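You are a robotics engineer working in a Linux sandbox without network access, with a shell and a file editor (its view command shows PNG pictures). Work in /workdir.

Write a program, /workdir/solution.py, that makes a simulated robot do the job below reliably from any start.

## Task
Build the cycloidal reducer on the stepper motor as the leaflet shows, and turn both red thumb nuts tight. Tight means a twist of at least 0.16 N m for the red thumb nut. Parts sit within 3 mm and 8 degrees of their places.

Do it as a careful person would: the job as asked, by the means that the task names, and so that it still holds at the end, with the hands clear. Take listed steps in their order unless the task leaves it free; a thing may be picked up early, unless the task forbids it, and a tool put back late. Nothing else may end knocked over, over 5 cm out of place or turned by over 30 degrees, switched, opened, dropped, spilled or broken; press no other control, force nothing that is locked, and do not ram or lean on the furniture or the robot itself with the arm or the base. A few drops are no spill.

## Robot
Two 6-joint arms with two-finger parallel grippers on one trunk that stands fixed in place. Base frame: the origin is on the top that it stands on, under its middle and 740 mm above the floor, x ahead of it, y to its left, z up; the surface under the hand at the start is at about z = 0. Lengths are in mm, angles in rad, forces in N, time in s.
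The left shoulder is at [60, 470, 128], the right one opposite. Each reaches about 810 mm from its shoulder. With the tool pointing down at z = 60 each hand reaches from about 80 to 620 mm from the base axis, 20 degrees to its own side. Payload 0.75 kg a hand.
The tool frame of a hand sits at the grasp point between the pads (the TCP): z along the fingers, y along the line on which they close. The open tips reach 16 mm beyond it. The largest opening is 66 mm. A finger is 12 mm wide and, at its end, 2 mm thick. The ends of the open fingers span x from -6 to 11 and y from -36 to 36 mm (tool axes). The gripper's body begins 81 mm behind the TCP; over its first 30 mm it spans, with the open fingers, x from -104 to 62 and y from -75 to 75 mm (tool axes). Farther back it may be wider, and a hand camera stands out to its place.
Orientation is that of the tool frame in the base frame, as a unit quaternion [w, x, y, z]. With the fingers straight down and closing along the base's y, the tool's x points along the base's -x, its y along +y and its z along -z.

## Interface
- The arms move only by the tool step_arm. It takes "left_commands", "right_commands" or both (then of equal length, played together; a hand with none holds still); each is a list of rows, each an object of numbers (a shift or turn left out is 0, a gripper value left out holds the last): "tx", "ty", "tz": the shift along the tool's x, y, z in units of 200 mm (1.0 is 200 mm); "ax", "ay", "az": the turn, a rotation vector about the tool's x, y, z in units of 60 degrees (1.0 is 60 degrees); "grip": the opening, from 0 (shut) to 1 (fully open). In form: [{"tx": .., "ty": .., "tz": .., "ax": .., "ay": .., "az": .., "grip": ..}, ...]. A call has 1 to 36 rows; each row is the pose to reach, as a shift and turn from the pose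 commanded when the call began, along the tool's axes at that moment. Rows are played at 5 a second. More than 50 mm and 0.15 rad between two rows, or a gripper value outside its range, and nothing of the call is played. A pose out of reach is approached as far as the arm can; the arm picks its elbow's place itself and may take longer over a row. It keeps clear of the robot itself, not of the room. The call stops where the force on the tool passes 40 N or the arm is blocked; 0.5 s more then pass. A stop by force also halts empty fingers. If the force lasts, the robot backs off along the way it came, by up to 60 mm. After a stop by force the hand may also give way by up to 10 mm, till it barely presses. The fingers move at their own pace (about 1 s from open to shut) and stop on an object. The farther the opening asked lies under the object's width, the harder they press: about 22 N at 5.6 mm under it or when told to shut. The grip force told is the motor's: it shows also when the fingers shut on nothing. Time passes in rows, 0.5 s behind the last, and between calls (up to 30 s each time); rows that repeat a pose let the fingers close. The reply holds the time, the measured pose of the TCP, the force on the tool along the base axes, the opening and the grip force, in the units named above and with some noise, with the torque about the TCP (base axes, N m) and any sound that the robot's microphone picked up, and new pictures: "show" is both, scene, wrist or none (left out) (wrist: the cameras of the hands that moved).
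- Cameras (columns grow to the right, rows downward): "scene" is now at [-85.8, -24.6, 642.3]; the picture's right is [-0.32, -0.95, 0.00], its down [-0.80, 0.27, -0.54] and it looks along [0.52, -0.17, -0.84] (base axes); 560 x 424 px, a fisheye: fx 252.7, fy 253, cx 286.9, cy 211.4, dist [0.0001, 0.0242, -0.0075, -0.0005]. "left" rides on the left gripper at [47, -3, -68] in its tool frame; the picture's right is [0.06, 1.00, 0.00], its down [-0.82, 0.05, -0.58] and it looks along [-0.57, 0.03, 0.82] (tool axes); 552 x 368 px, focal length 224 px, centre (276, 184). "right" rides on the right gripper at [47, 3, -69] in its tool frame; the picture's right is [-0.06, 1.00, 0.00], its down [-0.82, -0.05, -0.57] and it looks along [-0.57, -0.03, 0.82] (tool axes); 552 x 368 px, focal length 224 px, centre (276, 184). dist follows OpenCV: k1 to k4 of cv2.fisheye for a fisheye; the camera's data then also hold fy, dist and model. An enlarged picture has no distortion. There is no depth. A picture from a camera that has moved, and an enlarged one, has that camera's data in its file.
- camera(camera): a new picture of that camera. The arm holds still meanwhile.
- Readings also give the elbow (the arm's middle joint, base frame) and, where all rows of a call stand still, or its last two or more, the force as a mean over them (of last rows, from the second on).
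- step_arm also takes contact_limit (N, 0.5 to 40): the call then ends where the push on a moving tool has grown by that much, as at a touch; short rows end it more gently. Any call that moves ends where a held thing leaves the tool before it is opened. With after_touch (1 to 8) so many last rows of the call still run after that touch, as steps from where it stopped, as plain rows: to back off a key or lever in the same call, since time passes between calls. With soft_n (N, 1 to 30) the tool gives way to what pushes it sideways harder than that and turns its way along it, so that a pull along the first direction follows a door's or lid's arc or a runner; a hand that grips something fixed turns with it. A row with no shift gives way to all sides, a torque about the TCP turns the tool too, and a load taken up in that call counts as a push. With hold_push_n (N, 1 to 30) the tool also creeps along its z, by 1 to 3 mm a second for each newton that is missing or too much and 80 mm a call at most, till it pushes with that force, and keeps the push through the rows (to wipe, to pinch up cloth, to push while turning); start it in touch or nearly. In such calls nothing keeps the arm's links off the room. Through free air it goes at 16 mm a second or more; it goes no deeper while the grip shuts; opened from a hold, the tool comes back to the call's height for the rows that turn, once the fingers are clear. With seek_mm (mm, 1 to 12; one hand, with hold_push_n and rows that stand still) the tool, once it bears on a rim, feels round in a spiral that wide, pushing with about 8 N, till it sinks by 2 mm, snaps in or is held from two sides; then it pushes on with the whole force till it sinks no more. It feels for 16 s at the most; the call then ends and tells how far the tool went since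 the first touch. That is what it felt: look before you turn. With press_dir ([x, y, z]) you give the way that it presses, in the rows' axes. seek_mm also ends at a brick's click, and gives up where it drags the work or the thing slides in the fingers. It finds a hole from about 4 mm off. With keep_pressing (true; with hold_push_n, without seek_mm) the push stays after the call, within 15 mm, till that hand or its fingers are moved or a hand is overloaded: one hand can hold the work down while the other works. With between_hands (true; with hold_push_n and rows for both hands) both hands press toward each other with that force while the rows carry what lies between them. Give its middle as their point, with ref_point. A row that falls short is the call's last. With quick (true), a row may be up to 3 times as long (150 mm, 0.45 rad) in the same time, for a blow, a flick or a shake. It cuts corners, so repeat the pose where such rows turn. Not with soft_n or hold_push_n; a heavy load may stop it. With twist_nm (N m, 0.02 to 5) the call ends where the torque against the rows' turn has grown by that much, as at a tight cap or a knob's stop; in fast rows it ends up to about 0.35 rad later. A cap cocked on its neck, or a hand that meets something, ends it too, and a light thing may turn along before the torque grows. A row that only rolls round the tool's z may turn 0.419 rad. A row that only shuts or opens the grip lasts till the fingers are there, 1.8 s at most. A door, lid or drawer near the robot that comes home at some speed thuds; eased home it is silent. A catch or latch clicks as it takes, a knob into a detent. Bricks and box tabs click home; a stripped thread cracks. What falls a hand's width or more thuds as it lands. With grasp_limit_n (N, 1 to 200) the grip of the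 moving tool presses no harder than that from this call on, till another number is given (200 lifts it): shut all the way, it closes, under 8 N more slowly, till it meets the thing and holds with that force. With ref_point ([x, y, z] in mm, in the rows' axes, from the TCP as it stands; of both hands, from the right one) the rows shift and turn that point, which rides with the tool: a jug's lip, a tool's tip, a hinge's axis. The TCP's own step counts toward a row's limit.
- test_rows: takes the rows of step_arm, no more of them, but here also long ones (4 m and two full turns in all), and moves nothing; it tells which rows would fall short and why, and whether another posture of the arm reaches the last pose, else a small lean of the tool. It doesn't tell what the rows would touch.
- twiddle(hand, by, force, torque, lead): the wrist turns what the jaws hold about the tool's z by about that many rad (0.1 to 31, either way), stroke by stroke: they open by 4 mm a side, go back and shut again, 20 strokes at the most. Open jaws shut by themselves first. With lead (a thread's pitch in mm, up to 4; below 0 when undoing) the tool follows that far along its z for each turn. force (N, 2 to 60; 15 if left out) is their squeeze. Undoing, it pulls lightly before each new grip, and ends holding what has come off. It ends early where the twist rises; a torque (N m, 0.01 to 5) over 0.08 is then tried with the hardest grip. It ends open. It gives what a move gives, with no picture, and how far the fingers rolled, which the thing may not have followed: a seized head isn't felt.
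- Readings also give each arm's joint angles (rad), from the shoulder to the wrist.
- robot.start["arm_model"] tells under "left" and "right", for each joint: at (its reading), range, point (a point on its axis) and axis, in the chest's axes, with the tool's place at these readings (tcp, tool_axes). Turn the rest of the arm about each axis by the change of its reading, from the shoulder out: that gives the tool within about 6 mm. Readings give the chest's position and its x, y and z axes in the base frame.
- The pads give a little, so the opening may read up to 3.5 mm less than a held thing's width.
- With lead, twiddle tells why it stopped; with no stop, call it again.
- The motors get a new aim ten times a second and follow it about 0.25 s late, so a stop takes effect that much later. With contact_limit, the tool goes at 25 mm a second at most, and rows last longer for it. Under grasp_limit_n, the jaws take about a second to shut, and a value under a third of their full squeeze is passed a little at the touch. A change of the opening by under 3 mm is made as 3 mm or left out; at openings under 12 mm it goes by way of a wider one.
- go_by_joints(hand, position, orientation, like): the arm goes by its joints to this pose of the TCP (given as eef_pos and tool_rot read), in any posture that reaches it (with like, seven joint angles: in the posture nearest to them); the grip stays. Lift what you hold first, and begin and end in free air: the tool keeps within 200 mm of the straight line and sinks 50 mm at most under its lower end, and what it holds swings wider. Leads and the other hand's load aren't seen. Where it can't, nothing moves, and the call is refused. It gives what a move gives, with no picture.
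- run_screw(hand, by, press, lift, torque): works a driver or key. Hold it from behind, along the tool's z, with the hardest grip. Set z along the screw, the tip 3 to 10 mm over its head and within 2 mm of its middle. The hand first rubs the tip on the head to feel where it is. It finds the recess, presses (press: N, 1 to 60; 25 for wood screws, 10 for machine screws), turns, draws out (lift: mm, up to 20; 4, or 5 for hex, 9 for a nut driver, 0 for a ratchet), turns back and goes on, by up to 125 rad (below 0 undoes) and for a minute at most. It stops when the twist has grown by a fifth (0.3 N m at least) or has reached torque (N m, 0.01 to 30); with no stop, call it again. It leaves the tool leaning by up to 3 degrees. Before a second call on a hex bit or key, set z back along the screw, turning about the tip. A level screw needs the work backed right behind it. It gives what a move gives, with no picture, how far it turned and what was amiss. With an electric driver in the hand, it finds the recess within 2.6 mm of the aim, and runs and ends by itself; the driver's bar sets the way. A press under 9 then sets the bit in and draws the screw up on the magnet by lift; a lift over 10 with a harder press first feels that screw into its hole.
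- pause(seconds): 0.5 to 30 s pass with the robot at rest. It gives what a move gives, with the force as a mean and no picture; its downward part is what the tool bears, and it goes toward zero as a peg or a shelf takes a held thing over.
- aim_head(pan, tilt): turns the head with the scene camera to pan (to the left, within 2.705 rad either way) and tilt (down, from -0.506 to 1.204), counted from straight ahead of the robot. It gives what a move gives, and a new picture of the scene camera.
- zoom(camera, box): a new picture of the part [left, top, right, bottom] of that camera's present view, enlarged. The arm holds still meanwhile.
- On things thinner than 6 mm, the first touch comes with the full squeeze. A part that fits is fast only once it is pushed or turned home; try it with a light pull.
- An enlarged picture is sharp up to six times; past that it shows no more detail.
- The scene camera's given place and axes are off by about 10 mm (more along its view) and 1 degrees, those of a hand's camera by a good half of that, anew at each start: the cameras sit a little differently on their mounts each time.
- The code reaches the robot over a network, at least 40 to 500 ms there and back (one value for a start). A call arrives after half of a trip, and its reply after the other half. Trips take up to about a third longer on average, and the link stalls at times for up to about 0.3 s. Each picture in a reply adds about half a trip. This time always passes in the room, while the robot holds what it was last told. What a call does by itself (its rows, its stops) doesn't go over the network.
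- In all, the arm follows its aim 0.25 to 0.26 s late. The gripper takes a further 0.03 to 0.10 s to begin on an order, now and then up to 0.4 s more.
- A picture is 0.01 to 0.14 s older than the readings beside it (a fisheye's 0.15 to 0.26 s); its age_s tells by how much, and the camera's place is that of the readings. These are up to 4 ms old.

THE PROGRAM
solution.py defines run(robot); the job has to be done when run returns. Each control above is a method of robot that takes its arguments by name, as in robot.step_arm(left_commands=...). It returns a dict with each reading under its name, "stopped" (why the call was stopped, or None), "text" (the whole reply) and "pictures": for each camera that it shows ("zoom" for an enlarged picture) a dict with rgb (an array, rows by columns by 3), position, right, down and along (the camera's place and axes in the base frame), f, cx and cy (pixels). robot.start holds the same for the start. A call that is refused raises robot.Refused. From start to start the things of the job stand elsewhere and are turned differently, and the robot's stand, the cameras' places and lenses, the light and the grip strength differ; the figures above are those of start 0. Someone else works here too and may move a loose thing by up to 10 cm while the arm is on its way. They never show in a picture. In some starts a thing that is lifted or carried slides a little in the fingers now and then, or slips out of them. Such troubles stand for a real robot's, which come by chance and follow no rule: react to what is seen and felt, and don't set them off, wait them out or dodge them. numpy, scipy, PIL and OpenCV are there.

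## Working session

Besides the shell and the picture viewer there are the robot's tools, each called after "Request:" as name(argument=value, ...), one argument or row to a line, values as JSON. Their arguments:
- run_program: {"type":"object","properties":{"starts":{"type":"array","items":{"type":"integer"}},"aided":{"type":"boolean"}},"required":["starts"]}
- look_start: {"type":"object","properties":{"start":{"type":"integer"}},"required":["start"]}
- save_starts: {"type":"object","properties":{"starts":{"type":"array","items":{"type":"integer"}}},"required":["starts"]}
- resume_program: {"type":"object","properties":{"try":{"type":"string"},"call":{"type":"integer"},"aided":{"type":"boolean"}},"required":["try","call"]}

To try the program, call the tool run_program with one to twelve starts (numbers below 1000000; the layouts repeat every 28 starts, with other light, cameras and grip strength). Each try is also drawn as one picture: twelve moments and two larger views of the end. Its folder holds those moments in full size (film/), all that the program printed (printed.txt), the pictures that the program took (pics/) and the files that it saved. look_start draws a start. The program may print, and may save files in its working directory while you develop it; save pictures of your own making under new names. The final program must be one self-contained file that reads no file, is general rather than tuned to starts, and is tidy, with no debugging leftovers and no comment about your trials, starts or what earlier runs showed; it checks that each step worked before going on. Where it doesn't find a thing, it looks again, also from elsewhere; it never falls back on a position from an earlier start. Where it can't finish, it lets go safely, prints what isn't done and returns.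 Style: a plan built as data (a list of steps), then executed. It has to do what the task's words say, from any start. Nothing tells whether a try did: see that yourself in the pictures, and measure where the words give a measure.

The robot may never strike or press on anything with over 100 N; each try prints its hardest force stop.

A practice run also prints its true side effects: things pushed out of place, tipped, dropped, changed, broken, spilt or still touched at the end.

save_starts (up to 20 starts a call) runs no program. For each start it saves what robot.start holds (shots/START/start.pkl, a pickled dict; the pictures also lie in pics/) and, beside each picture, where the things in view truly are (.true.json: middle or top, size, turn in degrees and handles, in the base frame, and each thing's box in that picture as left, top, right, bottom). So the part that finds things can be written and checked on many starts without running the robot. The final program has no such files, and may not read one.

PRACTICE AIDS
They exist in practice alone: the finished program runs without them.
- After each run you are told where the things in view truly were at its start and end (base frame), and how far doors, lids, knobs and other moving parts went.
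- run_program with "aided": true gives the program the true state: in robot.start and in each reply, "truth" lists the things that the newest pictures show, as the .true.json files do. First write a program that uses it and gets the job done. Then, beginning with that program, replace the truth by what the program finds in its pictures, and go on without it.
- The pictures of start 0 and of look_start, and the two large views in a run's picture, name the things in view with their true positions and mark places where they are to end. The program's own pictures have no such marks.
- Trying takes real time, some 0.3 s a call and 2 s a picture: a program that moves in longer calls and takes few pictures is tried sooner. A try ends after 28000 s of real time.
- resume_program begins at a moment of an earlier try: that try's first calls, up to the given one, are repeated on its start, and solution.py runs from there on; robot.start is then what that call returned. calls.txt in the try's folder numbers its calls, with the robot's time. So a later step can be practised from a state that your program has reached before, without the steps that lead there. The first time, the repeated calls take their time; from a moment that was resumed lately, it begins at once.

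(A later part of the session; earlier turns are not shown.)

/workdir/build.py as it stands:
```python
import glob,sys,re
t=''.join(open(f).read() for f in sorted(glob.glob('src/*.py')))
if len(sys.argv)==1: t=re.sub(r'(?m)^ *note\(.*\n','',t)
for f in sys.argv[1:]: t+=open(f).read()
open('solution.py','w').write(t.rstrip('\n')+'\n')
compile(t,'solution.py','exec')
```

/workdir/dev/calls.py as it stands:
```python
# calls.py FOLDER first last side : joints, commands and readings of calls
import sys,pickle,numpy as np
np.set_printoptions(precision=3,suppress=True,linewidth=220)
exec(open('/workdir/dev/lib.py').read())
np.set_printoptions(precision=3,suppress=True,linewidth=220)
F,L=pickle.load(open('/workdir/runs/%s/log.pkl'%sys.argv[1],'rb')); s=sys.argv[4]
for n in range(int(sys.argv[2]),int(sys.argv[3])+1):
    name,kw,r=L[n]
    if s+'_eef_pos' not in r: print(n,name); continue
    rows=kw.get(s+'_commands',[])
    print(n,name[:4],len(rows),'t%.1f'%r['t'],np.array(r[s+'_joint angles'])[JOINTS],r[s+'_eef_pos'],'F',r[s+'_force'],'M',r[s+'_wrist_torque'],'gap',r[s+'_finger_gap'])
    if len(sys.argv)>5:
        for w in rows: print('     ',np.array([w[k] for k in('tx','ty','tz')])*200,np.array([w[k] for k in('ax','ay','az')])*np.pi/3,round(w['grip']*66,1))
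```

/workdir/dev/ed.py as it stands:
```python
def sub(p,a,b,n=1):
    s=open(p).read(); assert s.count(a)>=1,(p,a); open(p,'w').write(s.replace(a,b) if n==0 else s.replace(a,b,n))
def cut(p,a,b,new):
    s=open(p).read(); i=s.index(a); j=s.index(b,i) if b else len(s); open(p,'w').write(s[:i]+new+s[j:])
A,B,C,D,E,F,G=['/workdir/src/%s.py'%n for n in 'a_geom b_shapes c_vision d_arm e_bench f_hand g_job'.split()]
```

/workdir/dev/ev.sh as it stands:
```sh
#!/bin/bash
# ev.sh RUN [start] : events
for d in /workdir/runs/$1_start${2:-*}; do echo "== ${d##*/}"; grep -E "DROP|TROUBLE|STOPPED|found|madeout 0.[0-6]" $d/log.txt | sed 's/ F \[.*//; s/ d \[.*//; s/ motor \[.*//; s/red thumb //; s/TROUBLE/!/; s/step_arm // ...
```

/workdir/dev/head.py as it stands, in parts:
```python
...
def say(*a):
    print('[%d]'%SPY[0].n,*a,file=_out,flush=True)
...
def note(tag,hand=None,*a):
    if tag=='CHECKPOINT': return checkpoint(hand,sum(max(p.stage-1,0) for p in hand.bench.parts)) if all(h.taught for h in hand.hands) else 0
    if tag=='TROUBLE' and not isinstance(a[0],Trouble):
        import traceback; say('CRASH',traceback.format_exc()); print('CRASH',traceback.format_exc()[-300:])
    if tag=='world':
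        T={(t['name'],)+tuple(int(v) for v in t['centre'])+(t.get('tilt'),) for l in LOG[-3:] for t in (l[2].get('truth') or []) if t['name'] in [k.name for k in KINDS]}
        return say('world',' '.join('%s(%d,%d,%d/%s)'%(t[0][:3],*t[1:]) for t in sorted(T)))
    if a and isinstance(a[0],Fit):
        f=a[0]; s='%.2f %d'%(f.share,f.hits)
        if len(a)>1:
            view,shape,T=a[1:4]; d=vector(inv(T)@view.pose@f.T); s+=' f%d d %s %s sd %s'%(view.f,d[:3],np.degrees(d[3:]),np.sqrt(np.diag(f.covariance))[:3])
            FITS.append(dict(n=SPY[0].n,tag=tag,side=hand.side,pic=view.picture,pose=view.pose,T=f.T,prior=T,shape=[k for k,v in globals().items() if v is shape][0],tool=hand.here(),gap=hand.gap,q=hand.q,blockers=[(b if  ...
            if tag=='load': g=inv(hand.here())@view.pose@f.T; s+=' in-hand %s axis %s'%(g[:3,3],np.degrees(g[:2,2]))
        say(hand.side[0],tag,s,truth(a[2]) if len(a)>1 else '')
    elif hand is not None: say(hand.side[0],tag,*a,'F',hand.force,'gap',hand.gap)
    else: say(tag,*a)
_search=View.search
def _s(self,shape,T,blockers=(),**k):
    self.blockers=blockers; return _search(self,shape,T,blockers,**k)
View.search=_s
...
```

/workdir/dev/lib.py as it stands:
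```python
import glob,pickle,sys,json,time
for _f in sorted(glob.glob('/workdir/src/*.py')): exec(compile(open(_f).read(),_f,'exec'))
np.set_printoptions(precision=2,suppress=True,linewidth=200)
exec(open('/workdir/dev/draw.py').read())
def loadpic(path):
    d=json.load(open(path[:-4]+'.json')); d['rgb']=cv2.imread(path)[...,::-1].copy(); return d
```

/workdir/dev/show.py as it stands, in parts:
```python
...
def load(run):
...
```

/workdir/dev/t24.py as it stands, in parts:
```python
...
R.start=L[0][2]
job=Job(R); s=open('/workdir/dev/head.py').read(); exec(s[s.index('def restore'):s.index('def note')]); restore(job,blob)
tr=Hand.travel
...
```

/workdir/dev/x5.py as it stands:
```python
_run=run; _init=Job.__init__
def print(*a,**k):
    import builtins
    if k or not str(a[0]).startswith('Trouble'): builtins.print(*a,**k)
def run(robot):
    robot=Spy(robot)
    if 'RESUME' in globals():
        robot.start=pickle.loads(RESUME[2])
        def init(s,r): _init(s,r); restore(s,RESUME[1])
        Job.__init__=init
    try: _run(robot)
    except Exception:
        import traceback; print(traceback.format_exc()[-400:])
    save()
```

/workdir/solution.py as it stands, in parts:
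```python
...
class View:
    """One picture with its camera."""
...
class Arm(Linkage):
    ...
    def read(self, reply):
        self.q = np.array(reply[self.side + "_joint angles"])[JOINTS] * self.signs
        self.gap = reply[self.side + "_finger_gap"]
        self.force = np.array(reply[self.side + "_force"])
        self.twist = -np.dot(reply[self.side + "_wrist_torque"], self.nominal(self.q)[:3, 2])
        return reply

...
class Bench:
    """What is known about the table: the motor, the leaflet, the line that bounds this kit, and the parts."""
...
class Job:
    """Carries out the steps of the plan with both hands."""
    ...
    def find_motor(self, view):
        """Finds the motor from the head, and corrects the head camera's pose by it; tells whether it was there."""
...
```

```bash
cd /workdir && cat > /tmp/e3.py <<'EOF'
exec(open('/workdir/dev/ed.py').read())
sub('/workdir/dev/head.py','def _s(self,shape,T,blockers=(),**k):\n    self.blockers=blockers; return _search(self,shape,T,blockers,**k)','def _s(self,shape,T,blockers=(),*a,**k):\n    self.blockers=blockers; return _search(self,shape,T,blockers,*a,**k)')
sub('/workdir/dev/head.py',"say('CRASH',traceback.format_exc()); print('CRASH',traceback.format_exc()[-300:])","say('CRASH',traceback.format_exc())")
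EOF
python3 /tmp/e3.py; python3 build.py dev/head.py dev/x5.py
cat > dev/t42.py <<'EOF'
import os,glob,json,sys
os.chdir('/tmp')
exec(open('/workdir/solution.py').read())
def loadpic(path):
    d=json.load(open(path[:-4]+'.json')); d['rgb']=cv2.imread(path)[...,::-1].copy(); return d
class R:
    n=0
    def zoom(s,**k): return {'pictures':{'zoom':s.q.pop(0)}}
SPY[0]=R()
for d in sorted(glob.glob('/workdir/runs/038_*')):
    if not os.path.isdir(d): continue
    s=d[-8:]
    for f in sorted(glob.glob(d+'/pics/*_scene.png'))[1:4]:
        n=int(f[-13:-10]); j=Job.__new__(Job); j.bench=Bench(); j.robot=R(); j.robot.q=[loadpic(d+'/pics/%03d_zoom.png'%k) for k in (n+1,n+2)]
        ok=j.find_motor(View(loadpic(f))); s+=' %s %s'%(ok,j.bench.motor[:2,3] if ok else '')
    print(s)
EOF
python3 dev/t42.py; awk '{printf "%s ",$NF}' /tmp/log.txt
```

```text
start112 True [273.54 -25.02] True [273.49 -25.02] True [273.5  -25.02]
start113 True [328.75  23.57] True [328.73  23.56] True [328.73  23.56]
start114 True [284.31 -23.59] True [284.26 -23.59] True [284.27 -23.6 ]
start115 True [267.19  32.9 ] True [267.2  32.9] True [267.19  32.9 ]
start116 True [325.1   29.01] True [325.06  29.02] True [325.07  29.02]
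start117 True [325.03 -90.26] True [325.03 -90.26] True [324.97 -90.25]
_start92 True [302.73  14.09] True [302.09  13.87] True [302.09  13.87]
_start93 True [281.09  26.99] True [281.11  27.01] True [281.11  26.99]
_start94 True [268.03  13.06] True [267.98  13.05] True [267.98  13.05]
_start95 True [326.36 -26.6 ] True [326.38 -26.61] True [326.39 -26.6 ]
_start96 True [333.44  27.13] True [333.44  27.13] True [333.42  27.13]
_start97 True [270.85  29.47] True [270.8   29.47] True [270.82  29.48]
0.79 0.80 0.79 0.84 0.84 0.83 0.81 0.80 0.79 0.84 0.83 0.83 0.82 0.81 0.81 0.83 0.84 0.81 0.83 0.82 0.83 0.80 0.80 0.80 0.86 0.86 0.87 0.81 0.81 0.80 0.84 0.83 0.83 0.80 0.81 0.80 
```

Request:
run_program(
  starts=[92,93,94,95,96,97,112,113,114,115,116,117],
  aided=true,
)

```text
start 92: the program ran to its end; ended at 1088 s after 694 calls; force stops 0; side effects: none; picture: runs/039_start92/film.png
truly, at the start (base frame, mm): roller middle [285.0, 217.0, 8.0], turned -3.0 degrees; roller middle [400.0, 119.0, 8.0], turned 116.0 degrees; roller middle [403.0, 162.0, 8.0], turned 10.0 degrees; lobed disc middle [187.0, 181.0, 10.0], turned -96.0 degrees; output flange middle [151.0, -155.0, 24.0], turned -62.0 degrees; cover middle [334.0, -153.0, 8.0], turned -96.0 degrees; red thumb nut middle [202.0, -249.0, 7.0], turned 113.0 degrees; red thumb nut middle [424.0, -39.0, 7.0], turned -89.0 degrees; leaflet middle [557.0, -19.0, 133.0], turned -88.0 degrees; brass thumb nut middle [265.0, 375.0, 7.0], turned 90.0 degrees; brass thumb nut middle [205.0, 375.0, 7.0], turned 90.0 degrees; toothed rack middle [271.0, 475.0, 16.0], turned 86.0 degrees; cover plate middle [355.0, 475.0, 9.0], turned -2.0 degrees
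truly, at the end (base frame, mm): roller middle [304.0, -10.0, 68.0], turned 50.0 degrees; roller middle [304.0, 50.0, 68.0], turned 88.0 degrees; roller middle [271.0, 57.0, 68.0], turned 21.0 degrees; roller middle [271.0, -17.0, 68.0], turned -123.0 degrees; roller middle [318.0, 20.0, 68.0], turned 161.0 degrees; roller middle [246.0, 36.0, 68.0], turned -93.0 degrees; roller middle [245.0, 4.0, 68.0], turned 7.0 degrees; lobed disc middle [283.0, 20.0, 70.0], turned 1.0 degrees; output flange middle [280.0, 20.0, 87.0], turned -61.0 degrees; cover middle [280.0, 21.0, 94.0], turned -91.0 degrees; red thumb nut middle [280.0, -36.0, 97.0], turned -130.0 degrees; red thumb nut middle [280.0, 76.0, 97.0], turned 57.0 degrees; brass thumb nut middle [265.0, 375.0, 7.0], turned 90.0 degrees; toothed rack middle [271.0, 475.0, 16.0], turned 86.0 degrees; brass thumb nut middle [205.0, 375.0, 7.0], turned 90.0 degrees; toothed rack middle [195.0, 474.0, 16.0], turned -87.0 degrees
The reducer is built, and both nuts are tight.

start 93: the program ran to its end; ended at 1281 s after 805 calls; force stops 0; side effects: none; picture: runs/039_start93/film.png
truly, at the start (base frame, mm): roller middle [174.0, 149.0, 8.0], turned 34.0 degrees; roller middle [315.0, 163.0, 8.0], turned 89.0 degrees; roller middle [392.0, 150.0, 8.0], turned 25.0 degrees; roller middle [323.0, 280.0, 8.0], turned -32.0 degrees; roller middle [398.0, -7.0, 8.0], turned -94.0 degrees; lobed disc middle [181.0, -67.0, 10.0], turned 9.0 degrees; output flange middle [80.0, -216.0, 24.0], turned 2.0 degrees; cover middle [369.0, -215.0, 8.0], turned 49.0 degrees; red thumb nut middle [296.0, -326.0, 7.0], turned -19.0 degrees; red thumb nut middle [173.0, 2.0, 7.0], turned 78.0 degrees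; leaflet middle [566.0, 53.0, 133.0], turned -89.0 degrees; brass thumb nut middle [265.0, 375.0, 7.0], turned 90.0 degrees; brass thumb nut middle [205.0, 375.0, 7.0], turned 90.0 degrees; toothed rack middle [271.0, 475.0, 16.0], turned 86.0 degrees; cover plate middle [355.0, 475.0, 9.0], turned -2.0 degrees; toothed rack middle [195.0, 474.0, 16.0], turned -87.0 degrees
truly, at the end (base frame, mm): roller middle [304.0, -10.0, 68.0], turned 146.0 degrees; roller middle [304.0, 49.0, 68.0], turned 143.0 degrees; roller middle [245.0, 4.0, 68.0], turned -14.0 degrees; roller middle [271.0, 57.0, 68.0], turned 144.0 degrees; roller middle [318.0, 20.0, 68.0], turned 50.0 degrees; roller middle [246.0, 36.0, 68.0], turned 69.0 degrees; roller middle [271.0, -17.0, 68.0], turned 143.0 degrees; lobed disc middle [283.0, 20.0, 70.0], turned -180.0 degrees; output flange middle [280.0, 20.0, 87.0], turned -179.0 degrees; cover middle [279.0, 20.0, 94.0], turned 90.0 degrees; red thumb nut middle [280.0, 76.0, 97.0], turned 14.0 degrees; red thumb nut middle [280.0, -36.0, 97.0], turned -116.0 degrees; brass thumb nut middle [265.0, 375.0, 7.0], turned 90.0 degrees; toothed rack middle [271.0, 475.0, 16.0], turned 86.0 degrees; brass thumb nut middle [205.0, 375.0, 7.0], turned 90.0 degrees; cover plate middle [355.0, 475.0, 9.0], turned -2.0 degrees
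The reducer is built, and both nuts are tight.

start 94: the program ran to its end; ended at 1403 s after 882 calls; force stops 0; side effects: none; picture: runs/039_start94/film.png
truly, at the start (base frame, mm): roller middle [228.0, 186.0, 8.0], turned -85.0 degrees; roller middle [423.0, 38.0, 8.0], turned 167.0 degrees; roller middle [403.0, 144.0, 8.0], turned -92.0 degrees; roller middle [42.0, 270.0, 8.0], turned -173.0 degrees; roller middle [286.0, 298.0, 8.0], turned 6.0 degrees; roller middle [223.0, 223.0, 8.0], turned 29.0 degrees; roller middle [390.0, 54.0, 8.0], turned 14.0 degrees; lobed disc middle [300.0, 121.0, 10.0], turned 3.0 degrees; output flange middle [152.0, -42.0, 24.0], turned -155.0 degrees; cover middle [373.0, -112.0, 8.0], turned 171.0 degrees; red thumb nut middle [393.0, -24.0, 7.0], turned -11.0 degrees; red thumb nut middle [286.0, -349.0, 7.0], turned -86.0 degrees; leaflet middle [568.0, 52.0, 133.0], turned -89.0 degrees; brass thumb nut middle [265.0, 375.0, 7.0], turned 90.0 degrees; brass thumb nut middle [205.0, 375.0, 7.0], turned 90.0 degrees; toothed rack middle [270.0, 476.0, 16.0], turned 86.0 degrees
truly, at the end (base frame, mm): roller middle [245.0, 37.0, 68.0], turned 109.0 degrees; roller middle [271.0, -17.0, 68.0], turned 174.0 degrees; roller middle [304.0, 49.0, 68.0], turned 25.0 degrees; roller middle [304.0, -10.0, 68.0], turned 97.0 degrees; roller middle [271.0, 58.0, 68.0], turned 111.0 degrees; roller middle [318.0, 20.0, 68.0], turned 134.0 degrees; lobed disc middle [283.0, 20.0, 70.0], turned 120.0 degrees; output flange middle [281.0, 20.0, 87.0], turned -180.0 degrees; cover middle [281.0, 21.0, 94.0], turned -90.0 degrees; red thumb nut middle [280.0, 76.0, 97.0], turned -91.0 degrees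; red thumb nut middle [280.0, -36.0, 97.0], turned 58.0 degrees; toothed rack middle [270.0, 476.0, 16.0], turned 86.0 degrees; brass thumb nut middle [265.0, 375.0, 7.0], turned 90.0 degrees; cover plate middle [355.0, 475.0, 9.0], turned -2.0 degrees; brass thumb nut middle [205.0, 375.0, 7.0], turned 90.0 degrees; toothed rack middle [194.0, 475.0, 16.0], turned -87.0 degrees
The reducer is built, and both nuts are tight.

start 95: the program ran to its end; ended at 1265 s after 829 calls; force stops 0; side effects: none; picture: runs/039_start95/film.png
truly, at the start (base frame, mm): roller middle [165.0, 214.0, 8.0], turned -176.0 degrees; roller middle [435.0, -126.0, 8.0], turned -37.0 degrees; roller middle [326.0, 225.0, 8.0], turned -51.0 degrees; roller middle [293.0, 87.0, 8.0], turned 103.0 degrees; lobed disc middle [420.0, 194.0, 10.0], turned 150.0 degrees; output flange middle [434.0, 9.0, 24.0], turned -8.0 degrees; cover middle [361.0, -179.0, 8.0], turned 92.0 degrees; red thumb nut middle [476.0, -312.0, 7.0], turned 86.0 degrees; red thumb nut middle [431.0, -67.0, 7.0], turned 116.0 degrees; brass thumb nut middle [315.0, 325.0, 7.0], turned 90.0 degrees; brass thumb nut middle [255.0, 325.0, 7.0], turned 90.0 degrees; toothed rack middle [320.0, 426.0, 16.0], turned 86.0 degrees; leaflet middle [601.0, -61.0, 133.0], turned -88.0 degrees; toothed rack middle [244.0, 425.0, 16.0], turned -87.0 degrees; cover plate middle [405.0, 425.0, 9.0], turned -2.0 degrees
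truly, at the end (base frame, mm): roller middle [322.0, 7.0, 68.0], turned -52.0 degrees; roller middle [368.0, -30.0, 68.0], turned -97.0 degrees; roller middle [296.0, -13.0, 68.0], turned 171.0 degrees; roller middle [354.0, -60.0, 68.0], turned 22.0 degrees; roller middle [354.0, 0.0, 68.0], turned 46.0 degrees; lobed disc middle [333.0, -30.0, 70.0], turned -60.0 degrees; output flange middle [330.0, -30.0, 87.0], turned 179.0 degrees; cover middle [330.0, -31.0, 94.0], turned 90.0 degrees; red thumb nut middle [330.0, -86.0, 97.0], turned -87.0 degrees; red thumb nut middle [330.0, 26.0, 97.0], turned -24.0 degrees; toothed rack middle [320.0, 426.0, 16.0], turned 86.0 degrees; toothed rack middle [244.0, 425.0, 16.0], turned -87.0 degrees; brass thumb nut middle [315.0, 325.0, 7.0], turned 90.0 degrees; brass thumb nut middle [255.0, 325.0, 7.0], turned 90.0 degrees; cover plate middle [405.0, 425.0, 9.0], turned -2.0 degrees; leaflet middle [593.0, 590.0, 133.0], turned -90.0 degrees
The reducer is built, and both nuts are tight.

start 96: the program ran to its end; ended at 1164 s after 745 calls; force stops 0; side effects: none; picture: runs/039_start96/film.png
truly, at the start (base frame, mm): roller middle [434.0, -19.0, 8.0], turned -155.0 degrees; roller middle [377.0, 144.0, 8.0], turned 67.0 degrees; roller middle [250.0, 22.0, 8.0], turned 162.0 degrees; roller middle [303.0, 159.0, 8.0], turned -136.0 degrees; roller middle [291.0, 214.0, 8.0], turned -130.0 degrees; roller middle [364.0, 104.0, 8.0], turned -81.0 degrees; lobed disc middle [360.0, 251.0, 10.0], turned -5.0 degrees; output flange middle [387.0, -88.0, 24.0], turned 168.0 degrees; cover middle [212.0, -281.0, 8.0], turned -71.0 degrees; red thumb nut middle [243.0, -68.0, 7.0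], turned 93.0 degrees; red thumb nut middle [177.0, -159.0, 7.0], turned 122.0 degrees; leaflet middle [562.0, 83.0, 133.0], turned -91.0 degrees; brass thumb nut middle [315.0, 375.0, 7.0], turned 90.0 degrees; brass thumb nut middle [255.0, 375.0, 7.0], turned 90.0 degrees
truly, at the end (base frame, mm): roller middle [354.0, -10.0, 68.0], turned -36.0 degrees; roller middle [353.0, 50.0, 68.0], turned -157.0 degrees; roller middle [322.0, -17.0, 68.0], turned 84.0 degrees; roller middle [296.0, 3.0, 68.0], turned 35.0 degrees; roller middle [321.0, 58.0, 68.0], turned -51.0 degrees; roller middle [368.0, 20.0, 68.0], turned -125.0 degrees; roller middle [295.0, 37.0, 68.0], turned -142.0 degrees; lobed disc middle [333.0, 19.0, 70.0], turned -1.0 degrees; output flange middle [330.0, 19.0, 87.0], turned -120.0 degrees; cover middle [331.0, 20.0, 94.0], turned 90.0 degrees; red thumb nut middle [330.0, 76.0, 97.0], turned -84.0 degrees; red thumb nut middle [330.0, -36.0, 97.0], turned -138.0 degrees; brass thumb nut middle [255.0, 375.0, 7.0], turned 90.0 degrees; brass thumb nut middle [315.0, 375.0, 7.0], turned 90.0 degrees; toothed rack middle [321.0, 475.0, 16.0], turned 86.0 degrees; toothed rack middle [245.0, 474.0, 16.0], turned -87.0 degrees
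The reducer is built, and both nuts are tight.

start 97: the program ran to its end; ended at 1286 s after 747 calls; force stops 0; side effects: none; picture: runs/039_start97/film.png
truly, at the start (base frame, mm): roller middle [402.0, -70.0, 8.0], turned 139.0 degrees; roller middle [389.0, 82.0, 8.0], turned -117.0 degrees; roller middle [248.0, -65.0, 8.0], turned -28.0 degrees; roller middle [417.0, 193.0, 8.0], turned 136.0 degrees; lobed disc middle [283.0, 214.0, 10.0], turned -158.0 degrees; output flange middle [263.0, -291.0, 24.0], turned -178.0 degrees; cover middle [368.0, -189.0, 8.0], turned -91.0 degrees; red thumb nut middle [123.0, 34.0, 7.0], turned -129.0 degrees; red thumb nut middle [121.0, -286.0, 7.0], turned 180.0 degrees; leaflet middle [546.0, -48.0, 133.0], turned -94.0 degrees; brass thumb nut middle [265.0, 375.0, 7.0], turned 90.0 degrees; brass thumb nut middle [205.0, 375.0, 7.0], turned 90.0 degrees; toothed rack middle [270.0, 476.0, 16.0], turned 86.0 degrees
truly, at the end (base frame, mm): roller middle [246.0, 36.0, 68.0], turned -144.0 degrees; roller middle [304.0, -10.0, 68.0], turned -177.0 degrees; roller middle [271.0, 58.0, 68.0], turned -5.0 degrees; roller middle [272.0, -17.0, 68.0], turned 34.0 degrees; roller middle [318.0, 21.0, 68.0], turned -56.0 degrees; roller middle [303.0, 50.0, 68.0], turned 23.0 degrees; lobed disc middle [283.0, 21.0, 70.0], turned -119.0 degrees; output flange middle [280.0, 20.0, 87.0], turned -118.0 degrees; cover middle [279.0, 19.0, 94.0], turned -90.0 degrees; red thumb nut middle [280.0, 76.0, 97.0], turned -79.0 degrees; red thumb nut middle [280.0, -36.0, 97.0], turned 41.0 degrees; brass thumb nut middle [265.0, 375.0, 7.0], turned 90.0 degrees; toothed rack middle [270.0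, 476.0, 16.0], turned 86.0 degrees; cover plate middle [355.0, 475.0, 9.0], turned -2.0 degrees; brass thumb nut middle [205.0, 375.0, 7.0], turned 90.0 degrees; toothed rack middle [194.0, 475.0, 16.0], turned -87.0 degrees
The reducer is built, and both nuts are tight.

start 112: the program ran to its end; ended at 1196 s after 737 calls; force stops 0; side effects: none; picture: runs/039_start112/film.png
truly, at the start (base frame, mm): roller middle [329.0, 176.0, 8.0], turned 151.0 degrees; roller middle [283.0, 72.0, 8.0], turned 23.0 degrees; roller middle [364.0, 90.0, 8.0], turned 71.0 degrees; roller middle [337.0, -112.0, 8.0], turned 73.0 degrees; roller middle [410.0, 33.0, 8.0], turned 39.0 degrees; lobed disc middle [247.0, 147.0, 10.0], turned -15.0 degrees; output flange middle [298.0, -179.0, 24.0], turned 145.0 degrees; cover middle [233.0, -335.0, 8.0], turned -25.0 degrees; red thumb nut middle [88.0, -300.0, 7.0], turned -45.0 degrees; red thumb nut middle [390.0, -154.0, 7.0], turned 1.0 degrees; leaflet middle [552.0, -62.0, 133.0], turned -85.0 degrees; brass thumb nut middle [265.0, 325.0, 7.0], turned 90.0 degrees; brass thumb nut middle [205.0, 325.0, 7.0], turned 90.0 degrees; toothed rack middle [271.0, 425.0, 16.0], turned 86.0 degrees; cover plate middle [355.0, 425.0, 9.0], turned -2.0 degrees; toothed rack middle [195.0, 424.0, 16.0], turned -87.0 degrees
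truly, at the end (base frame, mm): roller middle [246.0, -46.0, 68.0], turned 69.0 degrees; roller middle [304.0, 0.0, 68.0], turned 160.0 degrees; roller middle [271.0, -67.0, 68.0], turned 125.0 degrees; roller middle [246.0, -13.0, 68.0], turned -84.0 degrees; roller middle [271.0, 7.0, 68.0], turned -125.0 degrees; lobed disc middle [283.0, -30.0, 70.0], turned 58.0 degrees; output flange middle [280.0, -30.0, 87.0], turned -119.0 degrees; cover middle [281.0, -29.0, 94.0], turned 90.0 degrees; red thumb nut middle [280.0, 26.0, 97.0], turned 39.0 degrees; red thumb nut middle [280.0, -86.0, 97.0], turned 84.0 degrees; toothed rack middle [271.0, 425.0, 16.0], turned 86.0 degrees; cover plate middle [355.0, 425.0, 9.0], turned -2.0 degrees; brass thumb nut middle [265.0, 325.0, 7.0], turned 90.0 degrees; toothed rack middle [195.0, 424.0, 16.0], turned -87.0 degrees; brass thumb nut middle [205.0, 325.0, 7.0], turned 90.0 degrees; leaflet middle [544.0, 590.0, 133.0], turned -90.0 degrees
The reducer is built, and both nuts are tight.

start 113: the program ran to its end; ended at 1113 s after 706 calls; force stops 0; side effects: none; picture: runs/039_start113/film.png
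truly, at the start (base frame, mm): roller middle [468.0, 295.0, 8.0], turned 10.0 degrees; roller middle [286.0, -74.0, 8.0], turned 99.0 degrees; roller middle [229.0, 129.0, 8.0], turned -8.0 degrees; roller middle [331.0, 264.0, 8.0], turned 102.0 degrees; roller middle [411.0, -5.0, 8.0], turned 108.0 degrees; roller middle [397.0, 61.0, 8.0], turned -86.0 degrees; lobed disc middle [207.0, 243.0, 10.0], turned 99.0 degrees; output flange middle [332.0, 113.0, 24.0], turned -22.0 degrees; cover middle [265.0, -256.0, 8.0], turned -69.0 degrees; red thumb nut middle [452.0, -272.0, 7.0], turned -169.0 degrees; red thumb nut middle [245.0, 59.0, 7.0], turned -25.0 degrees; brass thumb nut middle [315.0, 375.0, 7.0], turned 90.0 degrees; brass thumb nut middle [255.0, 375.0, 7.0], turned 90.0 degrees; leaflet middle [567.0, 36.0, 133.0], turned -87.0 degrees; toothed rack middle [320.0, 476.0, 16.0], turned 86.0 degrees; toothed rack middle [244.0, 475.0, 16.0], turned -87.0 degrees
truly, at the end (base frame, mm): roller middle [295.0, 37.0, 68.0], turned -139.0 degrees; roller middle [354.0, 50.0, 68.0], turned 68.0 degrees; roller middle [321.0, 57.0, 68.0], turned -98.0 degrees; roller middle [368.0, 20.0, 68.0], turned 146.0 degrees; roller middle [353.0, -10.0, 68.0], turned 139.0 degrees; lobed disc middle [332.0, 20.0, 70.0], turned 120.0 degrees; output flange middle [330.0, 20.0, 87.0], turned -60.0 degrees; cover middle [330.0, 20.0, 94.0], turned 90.0 degrees; red thumb nut middle [330.0, -36.0, 97.0], turned 0.0 degrees; red thumb nut middle [330.0, 76.0, 97.0], turned 151.0 degrees; brass thumb nut middle [315.0, 375.0, 7.0], turned 90.0 degrees; brass thumb nut middle [255.0, 375.0, 7.0], turned 90.0 degrees; toothed rack middle [320.0, 476.0, 16.0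], turned 86.0 degrees; toothed rack middle [244.0, 475.0, 16.0], turned -87.0 degrees; cover plate middle [405.0, 475.0, 9.0], turned -2.0 degrees; leaflet middle [593.0, 640.0, 133.0], turned -90.0 degrees
The reducer is built, and both nuts are tight.

start 114: the program ran to its end; ended at 1112 s after 689 calls; force stops 0; side effects: none; picture: runs/039_start114/film.png
truly, at the start (base frame, mm): roller middle [329.0, 208.0, 8.0], turned -122.0 degrees; roller middle [376.0, 70.0, 8.0], turned 117.0 degrees; lobed disc middle [307.0, 85.0, 10.0], turned -57.0 degrees; output flange middle [178.0, 13.0, 24.0], turned 48.0 degrees; cover middle [302.0, -280.0, 8.0], turned 136.0 degrees; red thumb nut middle [286.0, -141.0, 7.0], turned 41.0 degrees; red thumb nut middle [332.0, -141.0, 7.0], turned 93.0 degrees; leaflet middle [548.0, -13.0, 133.0], turned -92.0 degrees; brass thumb nut middle [265.0, 325.0, 7.0], turned 90.0 degrees; brass thumb nut middle [205.0, 325.0, 7.0], turned 90.0 degrees; toothed rack middle [270.0, 426.0, 16.0], turned 86.0 degrees; cover plate middle [355.0, 425.0, 9.0], turned -2.0 degrees; toothed rack middle [194.0, 425.0, 16.0], turned -87.0 degrees
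truly, at the end (base frame, mm): roller middle [245.0, -14.0, 68.0], turned -37.0 degrees; roller middle [304.0, -59.0, 68.0], turned 159.0 degrees; roller middle [245.0, -46.0, 68.0], turned 116.0 degrees; roller middle [272.0, 7.0, 68.0], turned 128.0 degrees; roller middle [304.0, 0.0, 68.0], turned 140.0 degrees; roller middle [318.0, -29.0, 68.0], turned 176.0 degrees; lobed disc middle [283.0, -29.0, 70.0], turned 0.0 degrees; output flange middle [280.0, -30.0, 87.0], turned 121.0 degrees; cover middle [280.0, -30.0, 94.0], turned -89.0 degrees; red thumb nut middle [280.0, 26.0, 97.0], turned 58.0 degrees; red thumb nut middle [280.0, -86.0, 97.0], turned 89.0 degrees; toothed rack middle [270.0, 426.0, 16.0], turned 86.0 degrees; brass thumb nut middle [265.0, 325.0, 7.0], turned 90.0 degrees; cover plate middle [355.0, 425.0, 9.0], turned -2.0 degrees; toothed rack middle [194.0, 425.0, 16.0], turned -87.0 degrees; brass thumb nut middle [205.0, 325.0, 7.0], turned 90.0 degrees
The reducer is built, and both nuts are tight.

start 115: the program ran to its end; ended at 1159 s after 742 calls; force stops 1, the hardest at 40 N; side effects: none; picture: runs/039_start115/film.png
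truly, at the start (base frame, mm): roller middle [263.0, 139.0, 8.0], turned 73.0 degrees; roller middle [204.0, 84.0, 8.0], turned 112.0 degrees; roller middle [305.0, 136.0, 8.0], turned -35.0 degrees; roller middle [205.0, 1.0, 8.0], turned 93.0 degrees; roller middle [416.0, -82.0, 8.0], turned 89.0 degrees; roller middle [131.0, 255.0, 8.0], turned 151.0 degrees; lobed disc middle [392.0, 203.0, 10.0], turned -4.0 degrees; output flange middle [297.0, 199.0, 24.0], turned 5.0 degrees; cover middle [341.0, -201.0, 8.0], turned -137.0 degrees; red thumb nut middle [171.0, -196.0, 7.0], turned -149.0 degrees; red thumb nut middle [217.0, -168.0, 7.0], turned 167.0 degrees; leaflet middle [566.0, 38.0, 133.0], turned -88.0 degrees; brass thumb nut middle [265.0, 375.0, 7.0], turned 90.0 degrees; brass thumb nut middle [205.0, 375.0, 7.0], turned 90.0 degrees; toothed rack middle [271.0, 475.0, 16.0], turned 86.0 degrees; cover plate middle [355.0, 475.0, 9.0], turned -2.0 degrees
truly, at the end (base frame, mm): roller middle [303.0, 50.0, 68.0], turned 154.0 degrees; roller middle [271.0, -17.0, 68.0], turned 83.0 degrees; roller middle [246.0, 37.0, 68.0], turned -52.0 degrees; roller middle [304.0, -10.0, 68.0], turned 50.0 degrees; roller middle [318.0, 21.0, 68.0], turned -15.0 degrees; roller middle [271.0, 57.0, 68.0], turned -82.0 degrees; lobed disc middle [283.0, 20.0, 70.0], turned 60.0 degrees; output flange middle [280.0, 20.0, 87.0], turned 60.0 degrees; cover middle [280.0, 19.0, 94.0], turned -90.0 degrees; red thumb nut middle [280.0, 76.0, 97.0], turned -168.0 degrees; red thumb nut middle [280.0, -36.0, 97.0], turned -46.0 degrees; brass thumb nut middle [265.0, 375.0, 7.0], turned 90.0 degrees; toothed rack middle [271.0, 475.0, 16.0], turned 86.0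 degrees; cover plate middle [355.0, 475.0, 9.0], turned -2.0 degrees; brass thumb nut middle [205.0, 375.0, 7.0], turned 90.0 degrees; toothed rack middle [195.0, 474.0, 16.0], turned -87.0 degrees
The reducer is built, and both nuts are tight.

start 116: the program ran to its end; ended at 1512 s after 852 calls; force stops 0; side effects: none; picture: runs/039_start116/film.png
truly, at the start (base frame, mm): roller middle [404.0, 188.0, 8.0], turned -10.0 degrees; roller middle [302.0, 143.0, 8.0], turned 109.0 degrees; lobed disc middle [427.0, -14.0, 10.0], turned -91.0 degrees; output flange middle [438.0, 121.0, 24.0], turned -150.0 degrees; cover middle [398.0, -158.0, 8.0], turned -90.0 degrees; red thumb nut middle [154.0, -26.0, 7.0], turned 170.0 degrees; red thumb nut middle [262.0, -25.0, 7.0], turned 38.0 degrees; brass thumb nut middle [315.0, 375.0, 7.0], turned 90.0 degrees; brass thumb nut middle [255.0, 375.0, 7.0], turned 90.0 degrees; leaflet middle [611.0, -36.0, 133.0], turned -87.0 degrees; toothed rack middle [320.0, 476.0, 16.0], turned 86.0 degrees; cover plate middle [405.0, 475.0, 9.0], turned -2.0 degrees; toothed rack middle [244.0, 475.0, 16.0], turned -87.0 degrees
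truly, at the end (base frame, mm): roller middle [321.0, 57.0, 68.0], turned -83.0 degrees; roller middle [354.0, -9.0, 68.0], turned 69.0 degrees; roller middle [295.0, 4.0, 68.0], turned -130.0 degrees; roller middle [295.0, 37.0, 68.0], turned -22.0 degrees; roller middle [368.0, 20.0, 68.0], turned 69.0 degrees; roller middle [321.0, -17.0, 68.0], turned 85.0 degrees; roller middle [353.0, 50.0, 68.0], turned -20.0 degrees; lobed disc middle [333.0, 20.0, 70.0], turned -180.0 degrees; output flange middle [330.0, 20.0, 87.0], turned -121.0 degrees; cover middle [329.0, 20.0, 94.0], turned -90.0 degrees; red thumb nut middle [330.0, -36.0, 97.0], turned -74.0 degrees; red thumb nut middle [330.0, 76.0, 97.0], turned 29.0 degrees; brass thumb nut middle [315.0, 375.0, 7.0], turned 90.0 degrees; brass thumb nut middle [255.0, 375.0, 7.0], turned 90.0 degrees; toothed rack middle [320.0, 476.0, 16.0], turned 86.0 degrees; toothed rack middle [244.0, 475.0, 16.0], turned -87.0 degrees
The reducer is built, and both nuts are tight.

start 117: the program ran to its end; ended at 1454 s after 766 calls; force stops 0; side effects: none; picture: runs/039_start117/film.png
truly, at the start (base frame, mm): roller middle [429.0, 174.0, 8.0], turned -10.0 degrees; roller middle [300.0, 38.0, 8.0], turned -126.0 degrees; roller middle [423.0, 23.0, 8.0], turned -10.0 degrees; roller middle [402.0, 115.0, 8.0], turned -161.0 degrees; lobed disc middle [434.0, -202.0, 10.0], turned -179.0 degrees; output flange middle [68.0, -251.0, 24.0], turned -153.0 degrees; cover middle [277.0, -299.0, 8.0], turned -74.0 degrees; red thumb nut middle [342.0, 19.0, 7.0], turned -47.0 degrees; red thumb nut middle [154.0, -55.0, 7.0], turned -171.0 degrees; leaflet middle [602.0, -27.0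, 133.0], turned -91.0 degrees; brass thumb nut middle [315.0, 275.0, 7.0], turned 90.0 degrees; brass thumb nut middle [255.0, 275.0, 7.0], turned 90.0 degrees; toothed rack middle [320.0, 376.0, 16.0], turned 86.0 degrees; cover plate middle [405.0, 375.0, 9.0], turned -2.0 degrees; toothed rack middle [244.0, 375.0, 16.0], turned -87.0 degrees
truly, at the end (base frame, mm): roller middle [368.0, -80.0, 68.0], turned 158.0 degrees; roller middle [321.0, -117.0, 68.0], turned 82.0 degrees; roller middle [322.0, -42.0, 68.0], turned -127.0 degrees; roller middle [354.0, -50.0, 68.0], turned -168.0 degrees; roller middle [354.0, -110.0, 68.0], turned -68.0 degrees; lobed disc middle [333.0, -80.0, 70.0], turned 120.0 degrees; output flange middle [330.0, -80.0, 87.0], turned -179.0 degrees; cover middle [330.0, -81.0, 94.0], turned -90.0 degrees; red thumb nut middle [330.0, -136.0, 97.0], turned 148.0 degrees; red thumb nut middle [330.0, -24.0, 97.0], turned -172.0 degrees; toothed rack middle [244.0, 375.0, 16.0], turned -87.0 degrees; toothed rack middle [320.0, 376.0, 16.0], turned 86.0 degrees; cover plate middle [405.0, 375.0, 9.0], turned -2.0 degrees; brass thumb nut middle [315.0, 275.0, 7.0], turned 90.0 degrees; brass thumb nut middle [255.0, 275.0, 7.0], turned 90.0 degrees; servo middle [245.0, 680.0, 22.0], turned -84.0 degrees
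The reducer is built, and both nuts are tight.
```

```bash
cd /workdir; cp -r src /tmp/src_run039; bash dev/ev.sh 039; grep -h "tight" runs/039_*/log.txt | awk '{printf "%.2f ",$4}'; echo; grep -c CRASH runs/039_*/log.txt | tr '\n' ' '; grep -n -B14 -A12 "STOPPED" runs/039_start115/log.txt | cut -c1-170
```

```text
== 039_start112

== 039_start113

== 039_start114

== 039_start115
[353] STOPPED: stopped in row 4 (right hand): the force on the tool passed its limit at 40 N (the readings are from after the stop;
== 039_start116

== 039_start117
[57] ! the roller is not where it was;[65] r found roller [ 306.64 -218.04 8.34] slant 0;[397] STOPPED: stopped in row 5 (right hand): the held thing left the tool;[407] r found cover [ 275.98 -314.15 8.39] slant 1;
== 039_start92

== 039_start93
[32] ! the roller is not where it was;[41] l found roller [382.08 299.9 3.55] slant 1;[425] ! the nut is not in its place;[431] r found nut [289.06 -32.05 99.28] slant 43;[452] r found nut [180.04 -62.17 6.08] slant 0;
== 039_start94

== 039_start95

== 039_start96

== 039_start97

0.27 0.26 0.27 0.29 0.27 0.27 0.29 0.26 0.25 0.23 0.28 0.31 0.32 0.29 0.28 0.32 0.24 0.25 0.26 0.27 0.28 0.27 0.30 0.28 
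runs/039_start112/log.txt:0 runs/039_start113/log.txt:0 runs/039_start114/log.txt:0 runs/039_start115/log.txt:0 runs/039_start116/log.txt:0 runs/039_start117/log.txt:0 runs/039_start92/log.txt:0 runs/039_start93/log.txt:0 runs/039_start94/log.txt:0 runs/039_start95/log.txt:0 runs/039_start96/log.txt:0 runs/039_start97/log.txt:0 283-[340] r settle 1 2.5 [-1.17 -0.89 -2.57] F [1.2 0.4 3.5] gap 36.3
284-[341] r settle 1 2.5 [-0.32  0.49 -0.49] F [ 1.  -0.5  3.3] gap 36.3
285-[342] r part 0.94 214 f223 d [ 0.03  0.56 -0.02] [ 0.11  0.07 -0.  ] sd [0.07 0.13 0.24] 
286-[342] r part 0.94 214 f223 d [-0.03 -0.02  0.08] [0.11 0.07 0.  ] sd [0.07 0.13 0.24] 
287-[343] r settle 1 1.5 [ 0.78  0.46 -0.14] F [0.2 0.4 2.4] gap 36.3
288-[344] r grasp [ 0.81 -0.01 19.61] F [0.7 0.2 4.6] gap 20.0
289-[346] r load 0.99 179 f223 d [-0.45 -0.13 -0.37] [-1.44  1.74 -0.  ] sd [0.13 0.16 0.21] in-hand [ 1.15  0.32 19.98] axis [-2.05 -0.72] 
290-[349] r motor 0.74 203 f223 d [-1.03  0.12 -0.44] [0.12 0.11 0.04] sd [0.05 0.08 0.16] T:l60/0 T:o60/0
291-[349] r load 0.90 163 f223 d [ 0.06  0.14 -0.28] [-0.18  0.13  0.  ] sd [0.13 0.17 0.22] in-hand [ 1.01  0.34 20.26] axis [-2.28 -0.74] 
292-[350] r settle 1 2.0 [1.18 1.39 3.17] F [-2.5 -2.9  0.7] gap 20.0
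293-[351] r settle 1 2.0 [-0.58 -0.6  -0.05] F [ 0.3 -0.5 -4.7] gap 20.0
294-[352] r motor 0.71 187 f223 d [ 0.21 -0.59 -0.39] [-0.06  0.22  0.04] sd [0.05 0.07 0.14] T:l60/0 T:o60/0
295-[352] r load 0.89 161 f223 d [ 0.04 -0.07  0.07] [-0.07 -0.38  0.  ] sd [0.14 0.17 0.23] in-hand [ 1.04  0.27 20.19] axis [-2.16 -0.38] 
296-[352] r gate [1.95 0.73 3.99] [ 0.05 -0.5  -0.46] F [ 0.3 -0.5 -4.7] gap 20.0
297:[353] step_arm STOPPED: stopped in row 4 (right hand): the force on the tool passed its limit at 40 N (the readings are from after the stop); the commanded pose is no
298-[353] step_arm TEXT stopped in row 4 (right hand): the force on the tool passed its limit at 40 N (the readings are from after the stop); the commanded pose is now th
299-[353] TROUBLE the right arm was stopped on its way
300-[358] r load 0.99 173 f223 d [ 0.05 -0.21 -1.1 ] [-0.64 -0.5  -0.  ] sd [0.13 0.18 0.22] in-hand [ 1.24  0.14 21.28] axis [-2.47  0.37] 
301-[359] r settle 1 2.5 [-0.1  -0.11 -0.79] F [10.4 14.7 -1.2] gap 19.6
302-[360] r down [-0.53 -1.12 -2.1 ] 0.0 F [3.3 4.6 7.6] gap 19.6
303-[366] parts red(383,0) red(206,-156)
304-[366] world cov(280,19,94/0) lob(283,20,70/0) out(280,20,87/0) red(217,-168,7/0) red(395,-14,7/0) rol(245,4,68/0) rol(246,37,68/0) rol(271,-17,68/0) rol(271,57,68/0) 
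305-[366] CHECKPOINT 10
306-[366] r choice red thumb nut [ 206.34 -156.48] 0.2618 F [4.7 2.5 3.8] gap 35.5
307-[368] r part 0.97 222 f223 d [-0.58  2.92 -0.78] [0.05 0.09 0.  ] sd [0.13 0.09 0.35] 
308-[369] r part 0.98 224 f399 d [-0.01  0.04  0.07] [0.05 0.23 0.  ] sd [0.09 0.06 0.21] 
309-[370] r settle 1 2.5 [ 1.12  0.92 -1.49] F [1.4 0.4 3.1] gap 35.5
```

```bash
cd /workdir && python3 dev/calls.py runs/039_start115 349 357 right v | cut -c1-260; grep -E "^\[(40[5-9]|41[0-9]|42[0-9]|43[0-5])\]" runs/039_start93/log.txt | cut -c1-190
```

```text
[405] r motor 0.71 203 f223 d [ 0.28 -0.02 -0.28] [ 0.08  0.09 -0.05] sd [0.05 0.08 0.18] T:l-180/0 T:o-179/0
[405] r load 0.85 148 f223 d [ 0.25  0.21 -0.39] [ 0.35 -0.14  0.  ] sd [0.16 0.14 0.24] in-hand [ 2.93  0.05 22.  ] axis [ 0.22 -0.29] 
[406] r settle 1 2.0 [-0.43 -2.2  -0.71] F [ 5.5 11.3  1.5] gap 21.3
[407] r settle 1 2.0 [-0.44 -1.11 -0.01] F [ 6.3 11.6  0.7] gap 21.3
[408] r motor 0.69 182 f223 d [0.09 0.03 0.51] [ 0.03  0.02 -0.12] sd [0.05 0.09 0.16] T:l-180/0 T:o-179/0
[408] r load 0.86 150 f223 d [ 0.05  0.06 -0.07] [ 0.1 -0.1 -0. ] sd [0.16 0.14 0.24] in-hand [ 2.86  0.08 22.07] axis [ 0.36 -0.32] 
[408] r gate [ 0.72 -0.66  3.13] [ 0.18 -0.14  0.14] F [ 6.3 11.6  0.7] gap 21.3
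[409] r feel 0 [-1.21 -2.34 -1.51] F [-3.5 -8.1  9.2] gap 21.3
[410] r motor 0.72 185 f223 d [-0.42  0.4   0.37] [0.05 0.16 0.  ] sd [0.05 0.09 0.17] T:l-180/0 T:o-179/0
[410] r load 0.84 146 f223 d [-0.03  0.04  0.03] [ 0.23 -0.05  0.  ] sd [0.16 0.14 0.24] in-hand [ 2.86  0.13 22.05] axis [ 0.52 -0.5 ] 
[410] r seat [-0.55  2.86  0.03] F [-3.5 -8.1  9.2] gap 21.3
[412] r motor 0.78 217 f223 d [-0.66  0.27 -0.22] [-0.03  0.14  0.  ] sd [0.05 0.09 0.17] T:l-180/0 T:o-179/0
[412] r load 0.81 141 f223 d [-0.01 -0.05 -0.03] [-0.22  0.04 -0.  ] sd [0.16 0.14 0.24] in-hand [ 2.9   0.1  22.07] axis [ 0.37 -0.33] 
[413] r settle 1 2.0 [-0.79  0.45  5.31] F [1.5 3.2 3.2] gap 21.0
[414] r settle 1 2.0 [ 0.25 -0.5  -0.76] F [-0.3 -0.2 -4.7] gap 21.0
[415] r motor 0.74 197 f223 d [0.24 0.62 0.04] [ 0.16 -0.03 -0.11] sd [0.05 0.09 0.16] T:l-180/0 T:o-179/0
[415] r load 0.87 150 f223 d [-0.22 -0.17 -0.06] [-0.38 -0.27 -0.  ] sd [0.15 0.14 0.24] in-hand [ 3.17  0.06 22.14] axis [0.41 0.14] 
[415] r gate [ 0.23 -0.38  4.64] [-0.51 -0.4  -0.26] F [-0.3 -0.2 -4.7] gap 21.0
[416] r feel 0 [ 0.64  0.78 -0.93] F [ -6.  -10.1   0.4] gap 21.0
[417] r motor 0.68 158 f223 d [-0.11  0.11  0.12] [ 0.11  0.08 -0.02] sd [0.05 0.11 0.2 ] T:l-180/0 T:o-179/0
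[417] r load 0.93 162 f223 d [-0.08 -0.1   0.14] [-0.3   0.04  0.  ] sd [0.15 0.14 0.24] in-hand [ 3.29  0.02 22.  ] axis [0.23 0.38] 
[417] r seat [-0.16 -1.52  0.48] F [ -6.  -10.1   0.4] gap 21.0
[418] r stroke 0.08 -1.33 left 96.39 [2.89 0.26 0.8 ] F [-4.3 -6.6 -0.6] gap 21.0
[421] r motor 0.77 121 f223 d [ 0.04  0.12 -0.17] [-0.08 -0.01 -0.36] sd [0.08 0.14 0.23] T:l-180/0 T:o-179/0
[422] r check 0.26 60 f388 d [-1.35 -1.18 -4.82] [-0.22  0.39 -0.  ] sd [0.28 0.11 0.5 ] 
[424] r motor 0.81 129 f223 d [-0.05  0.3  -0.01] [-0.07  0.24 -0.07] sd [0.08 0.15 0.29] T:l-180/0 T:o-179/0
[425] r check 0.31 69 f442 d [-3.6   1.46  0.74] [ 0.19 -0.03  0.  ] sd [0.22 0.12 0.56] 
[425] TROUBLE the red thumb nut is not in its place
[429] parts red(174,8) red?(352,-36)
[429] world cov(279,20,94/0) lob(283,20,70/0) out(280,20,87/0) red(173,2,7/0) red(287,-39,101/42) rol(245,4,68/0) rol(246,36,68/0) rol(271,-17,68/0) rol(271,57,68/0) rol(304,-10,68/0) rol(30
[429] CHECKPOINT 10
[431] r madeout 0.88 239 f223 d [-0. -0. -0.] [-0. -0. -0.] sd [0.77 0.52 0.51] 
[431] r found red thumb nut [289.06 -32.05  99.28] slant 43 F [ -6.1 -11.5  -4.2] gap 66.0
[431] world cov(279,20,94/0) lob(283,20,70/0) out(280,20,87/0) red(173,2,7/0) red(287,-39,101/42) rol(245,4,68/0) rol(246,36,68/0) rol(271,-17,68/0) rol(271,57,68/0) rol(304,-10,68/0) rol(30
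[431] r relay red thumb nut [284.99 -30.31] -0.4043 0.0 [180. -60.] 0 F [ -6.1 -11.5  -4.2] gap 66.0
[434] r fallen 0.94 263 f389 d [-1.24  0.58  1.  ] [-0.81 -0.37 -7.65] sd [0.39 0.17 0.18] 
[435] r settle 1 2.5 [-1.7  -0.5   6.27] F [-0.1  1.3  2.6] gap 36.0Traceback (most recent call last):
  File "/workdir/dev/calls.py", line 6, in <module>
    F,L=pickle.load(open('/workdir/runs/%s/log.pkl'%sys.argv[1],'rb')); s=sys.argv[4]
                    ~~~~^^^^^^^^^^^^^^^^^^^^^^^^^^^^^^^^^^^^^^^^^^^^^
FileNotFoundError: [Errno 2] No such file or directory: '/workdir/runs/runs/039_start115/log.pkl'
```

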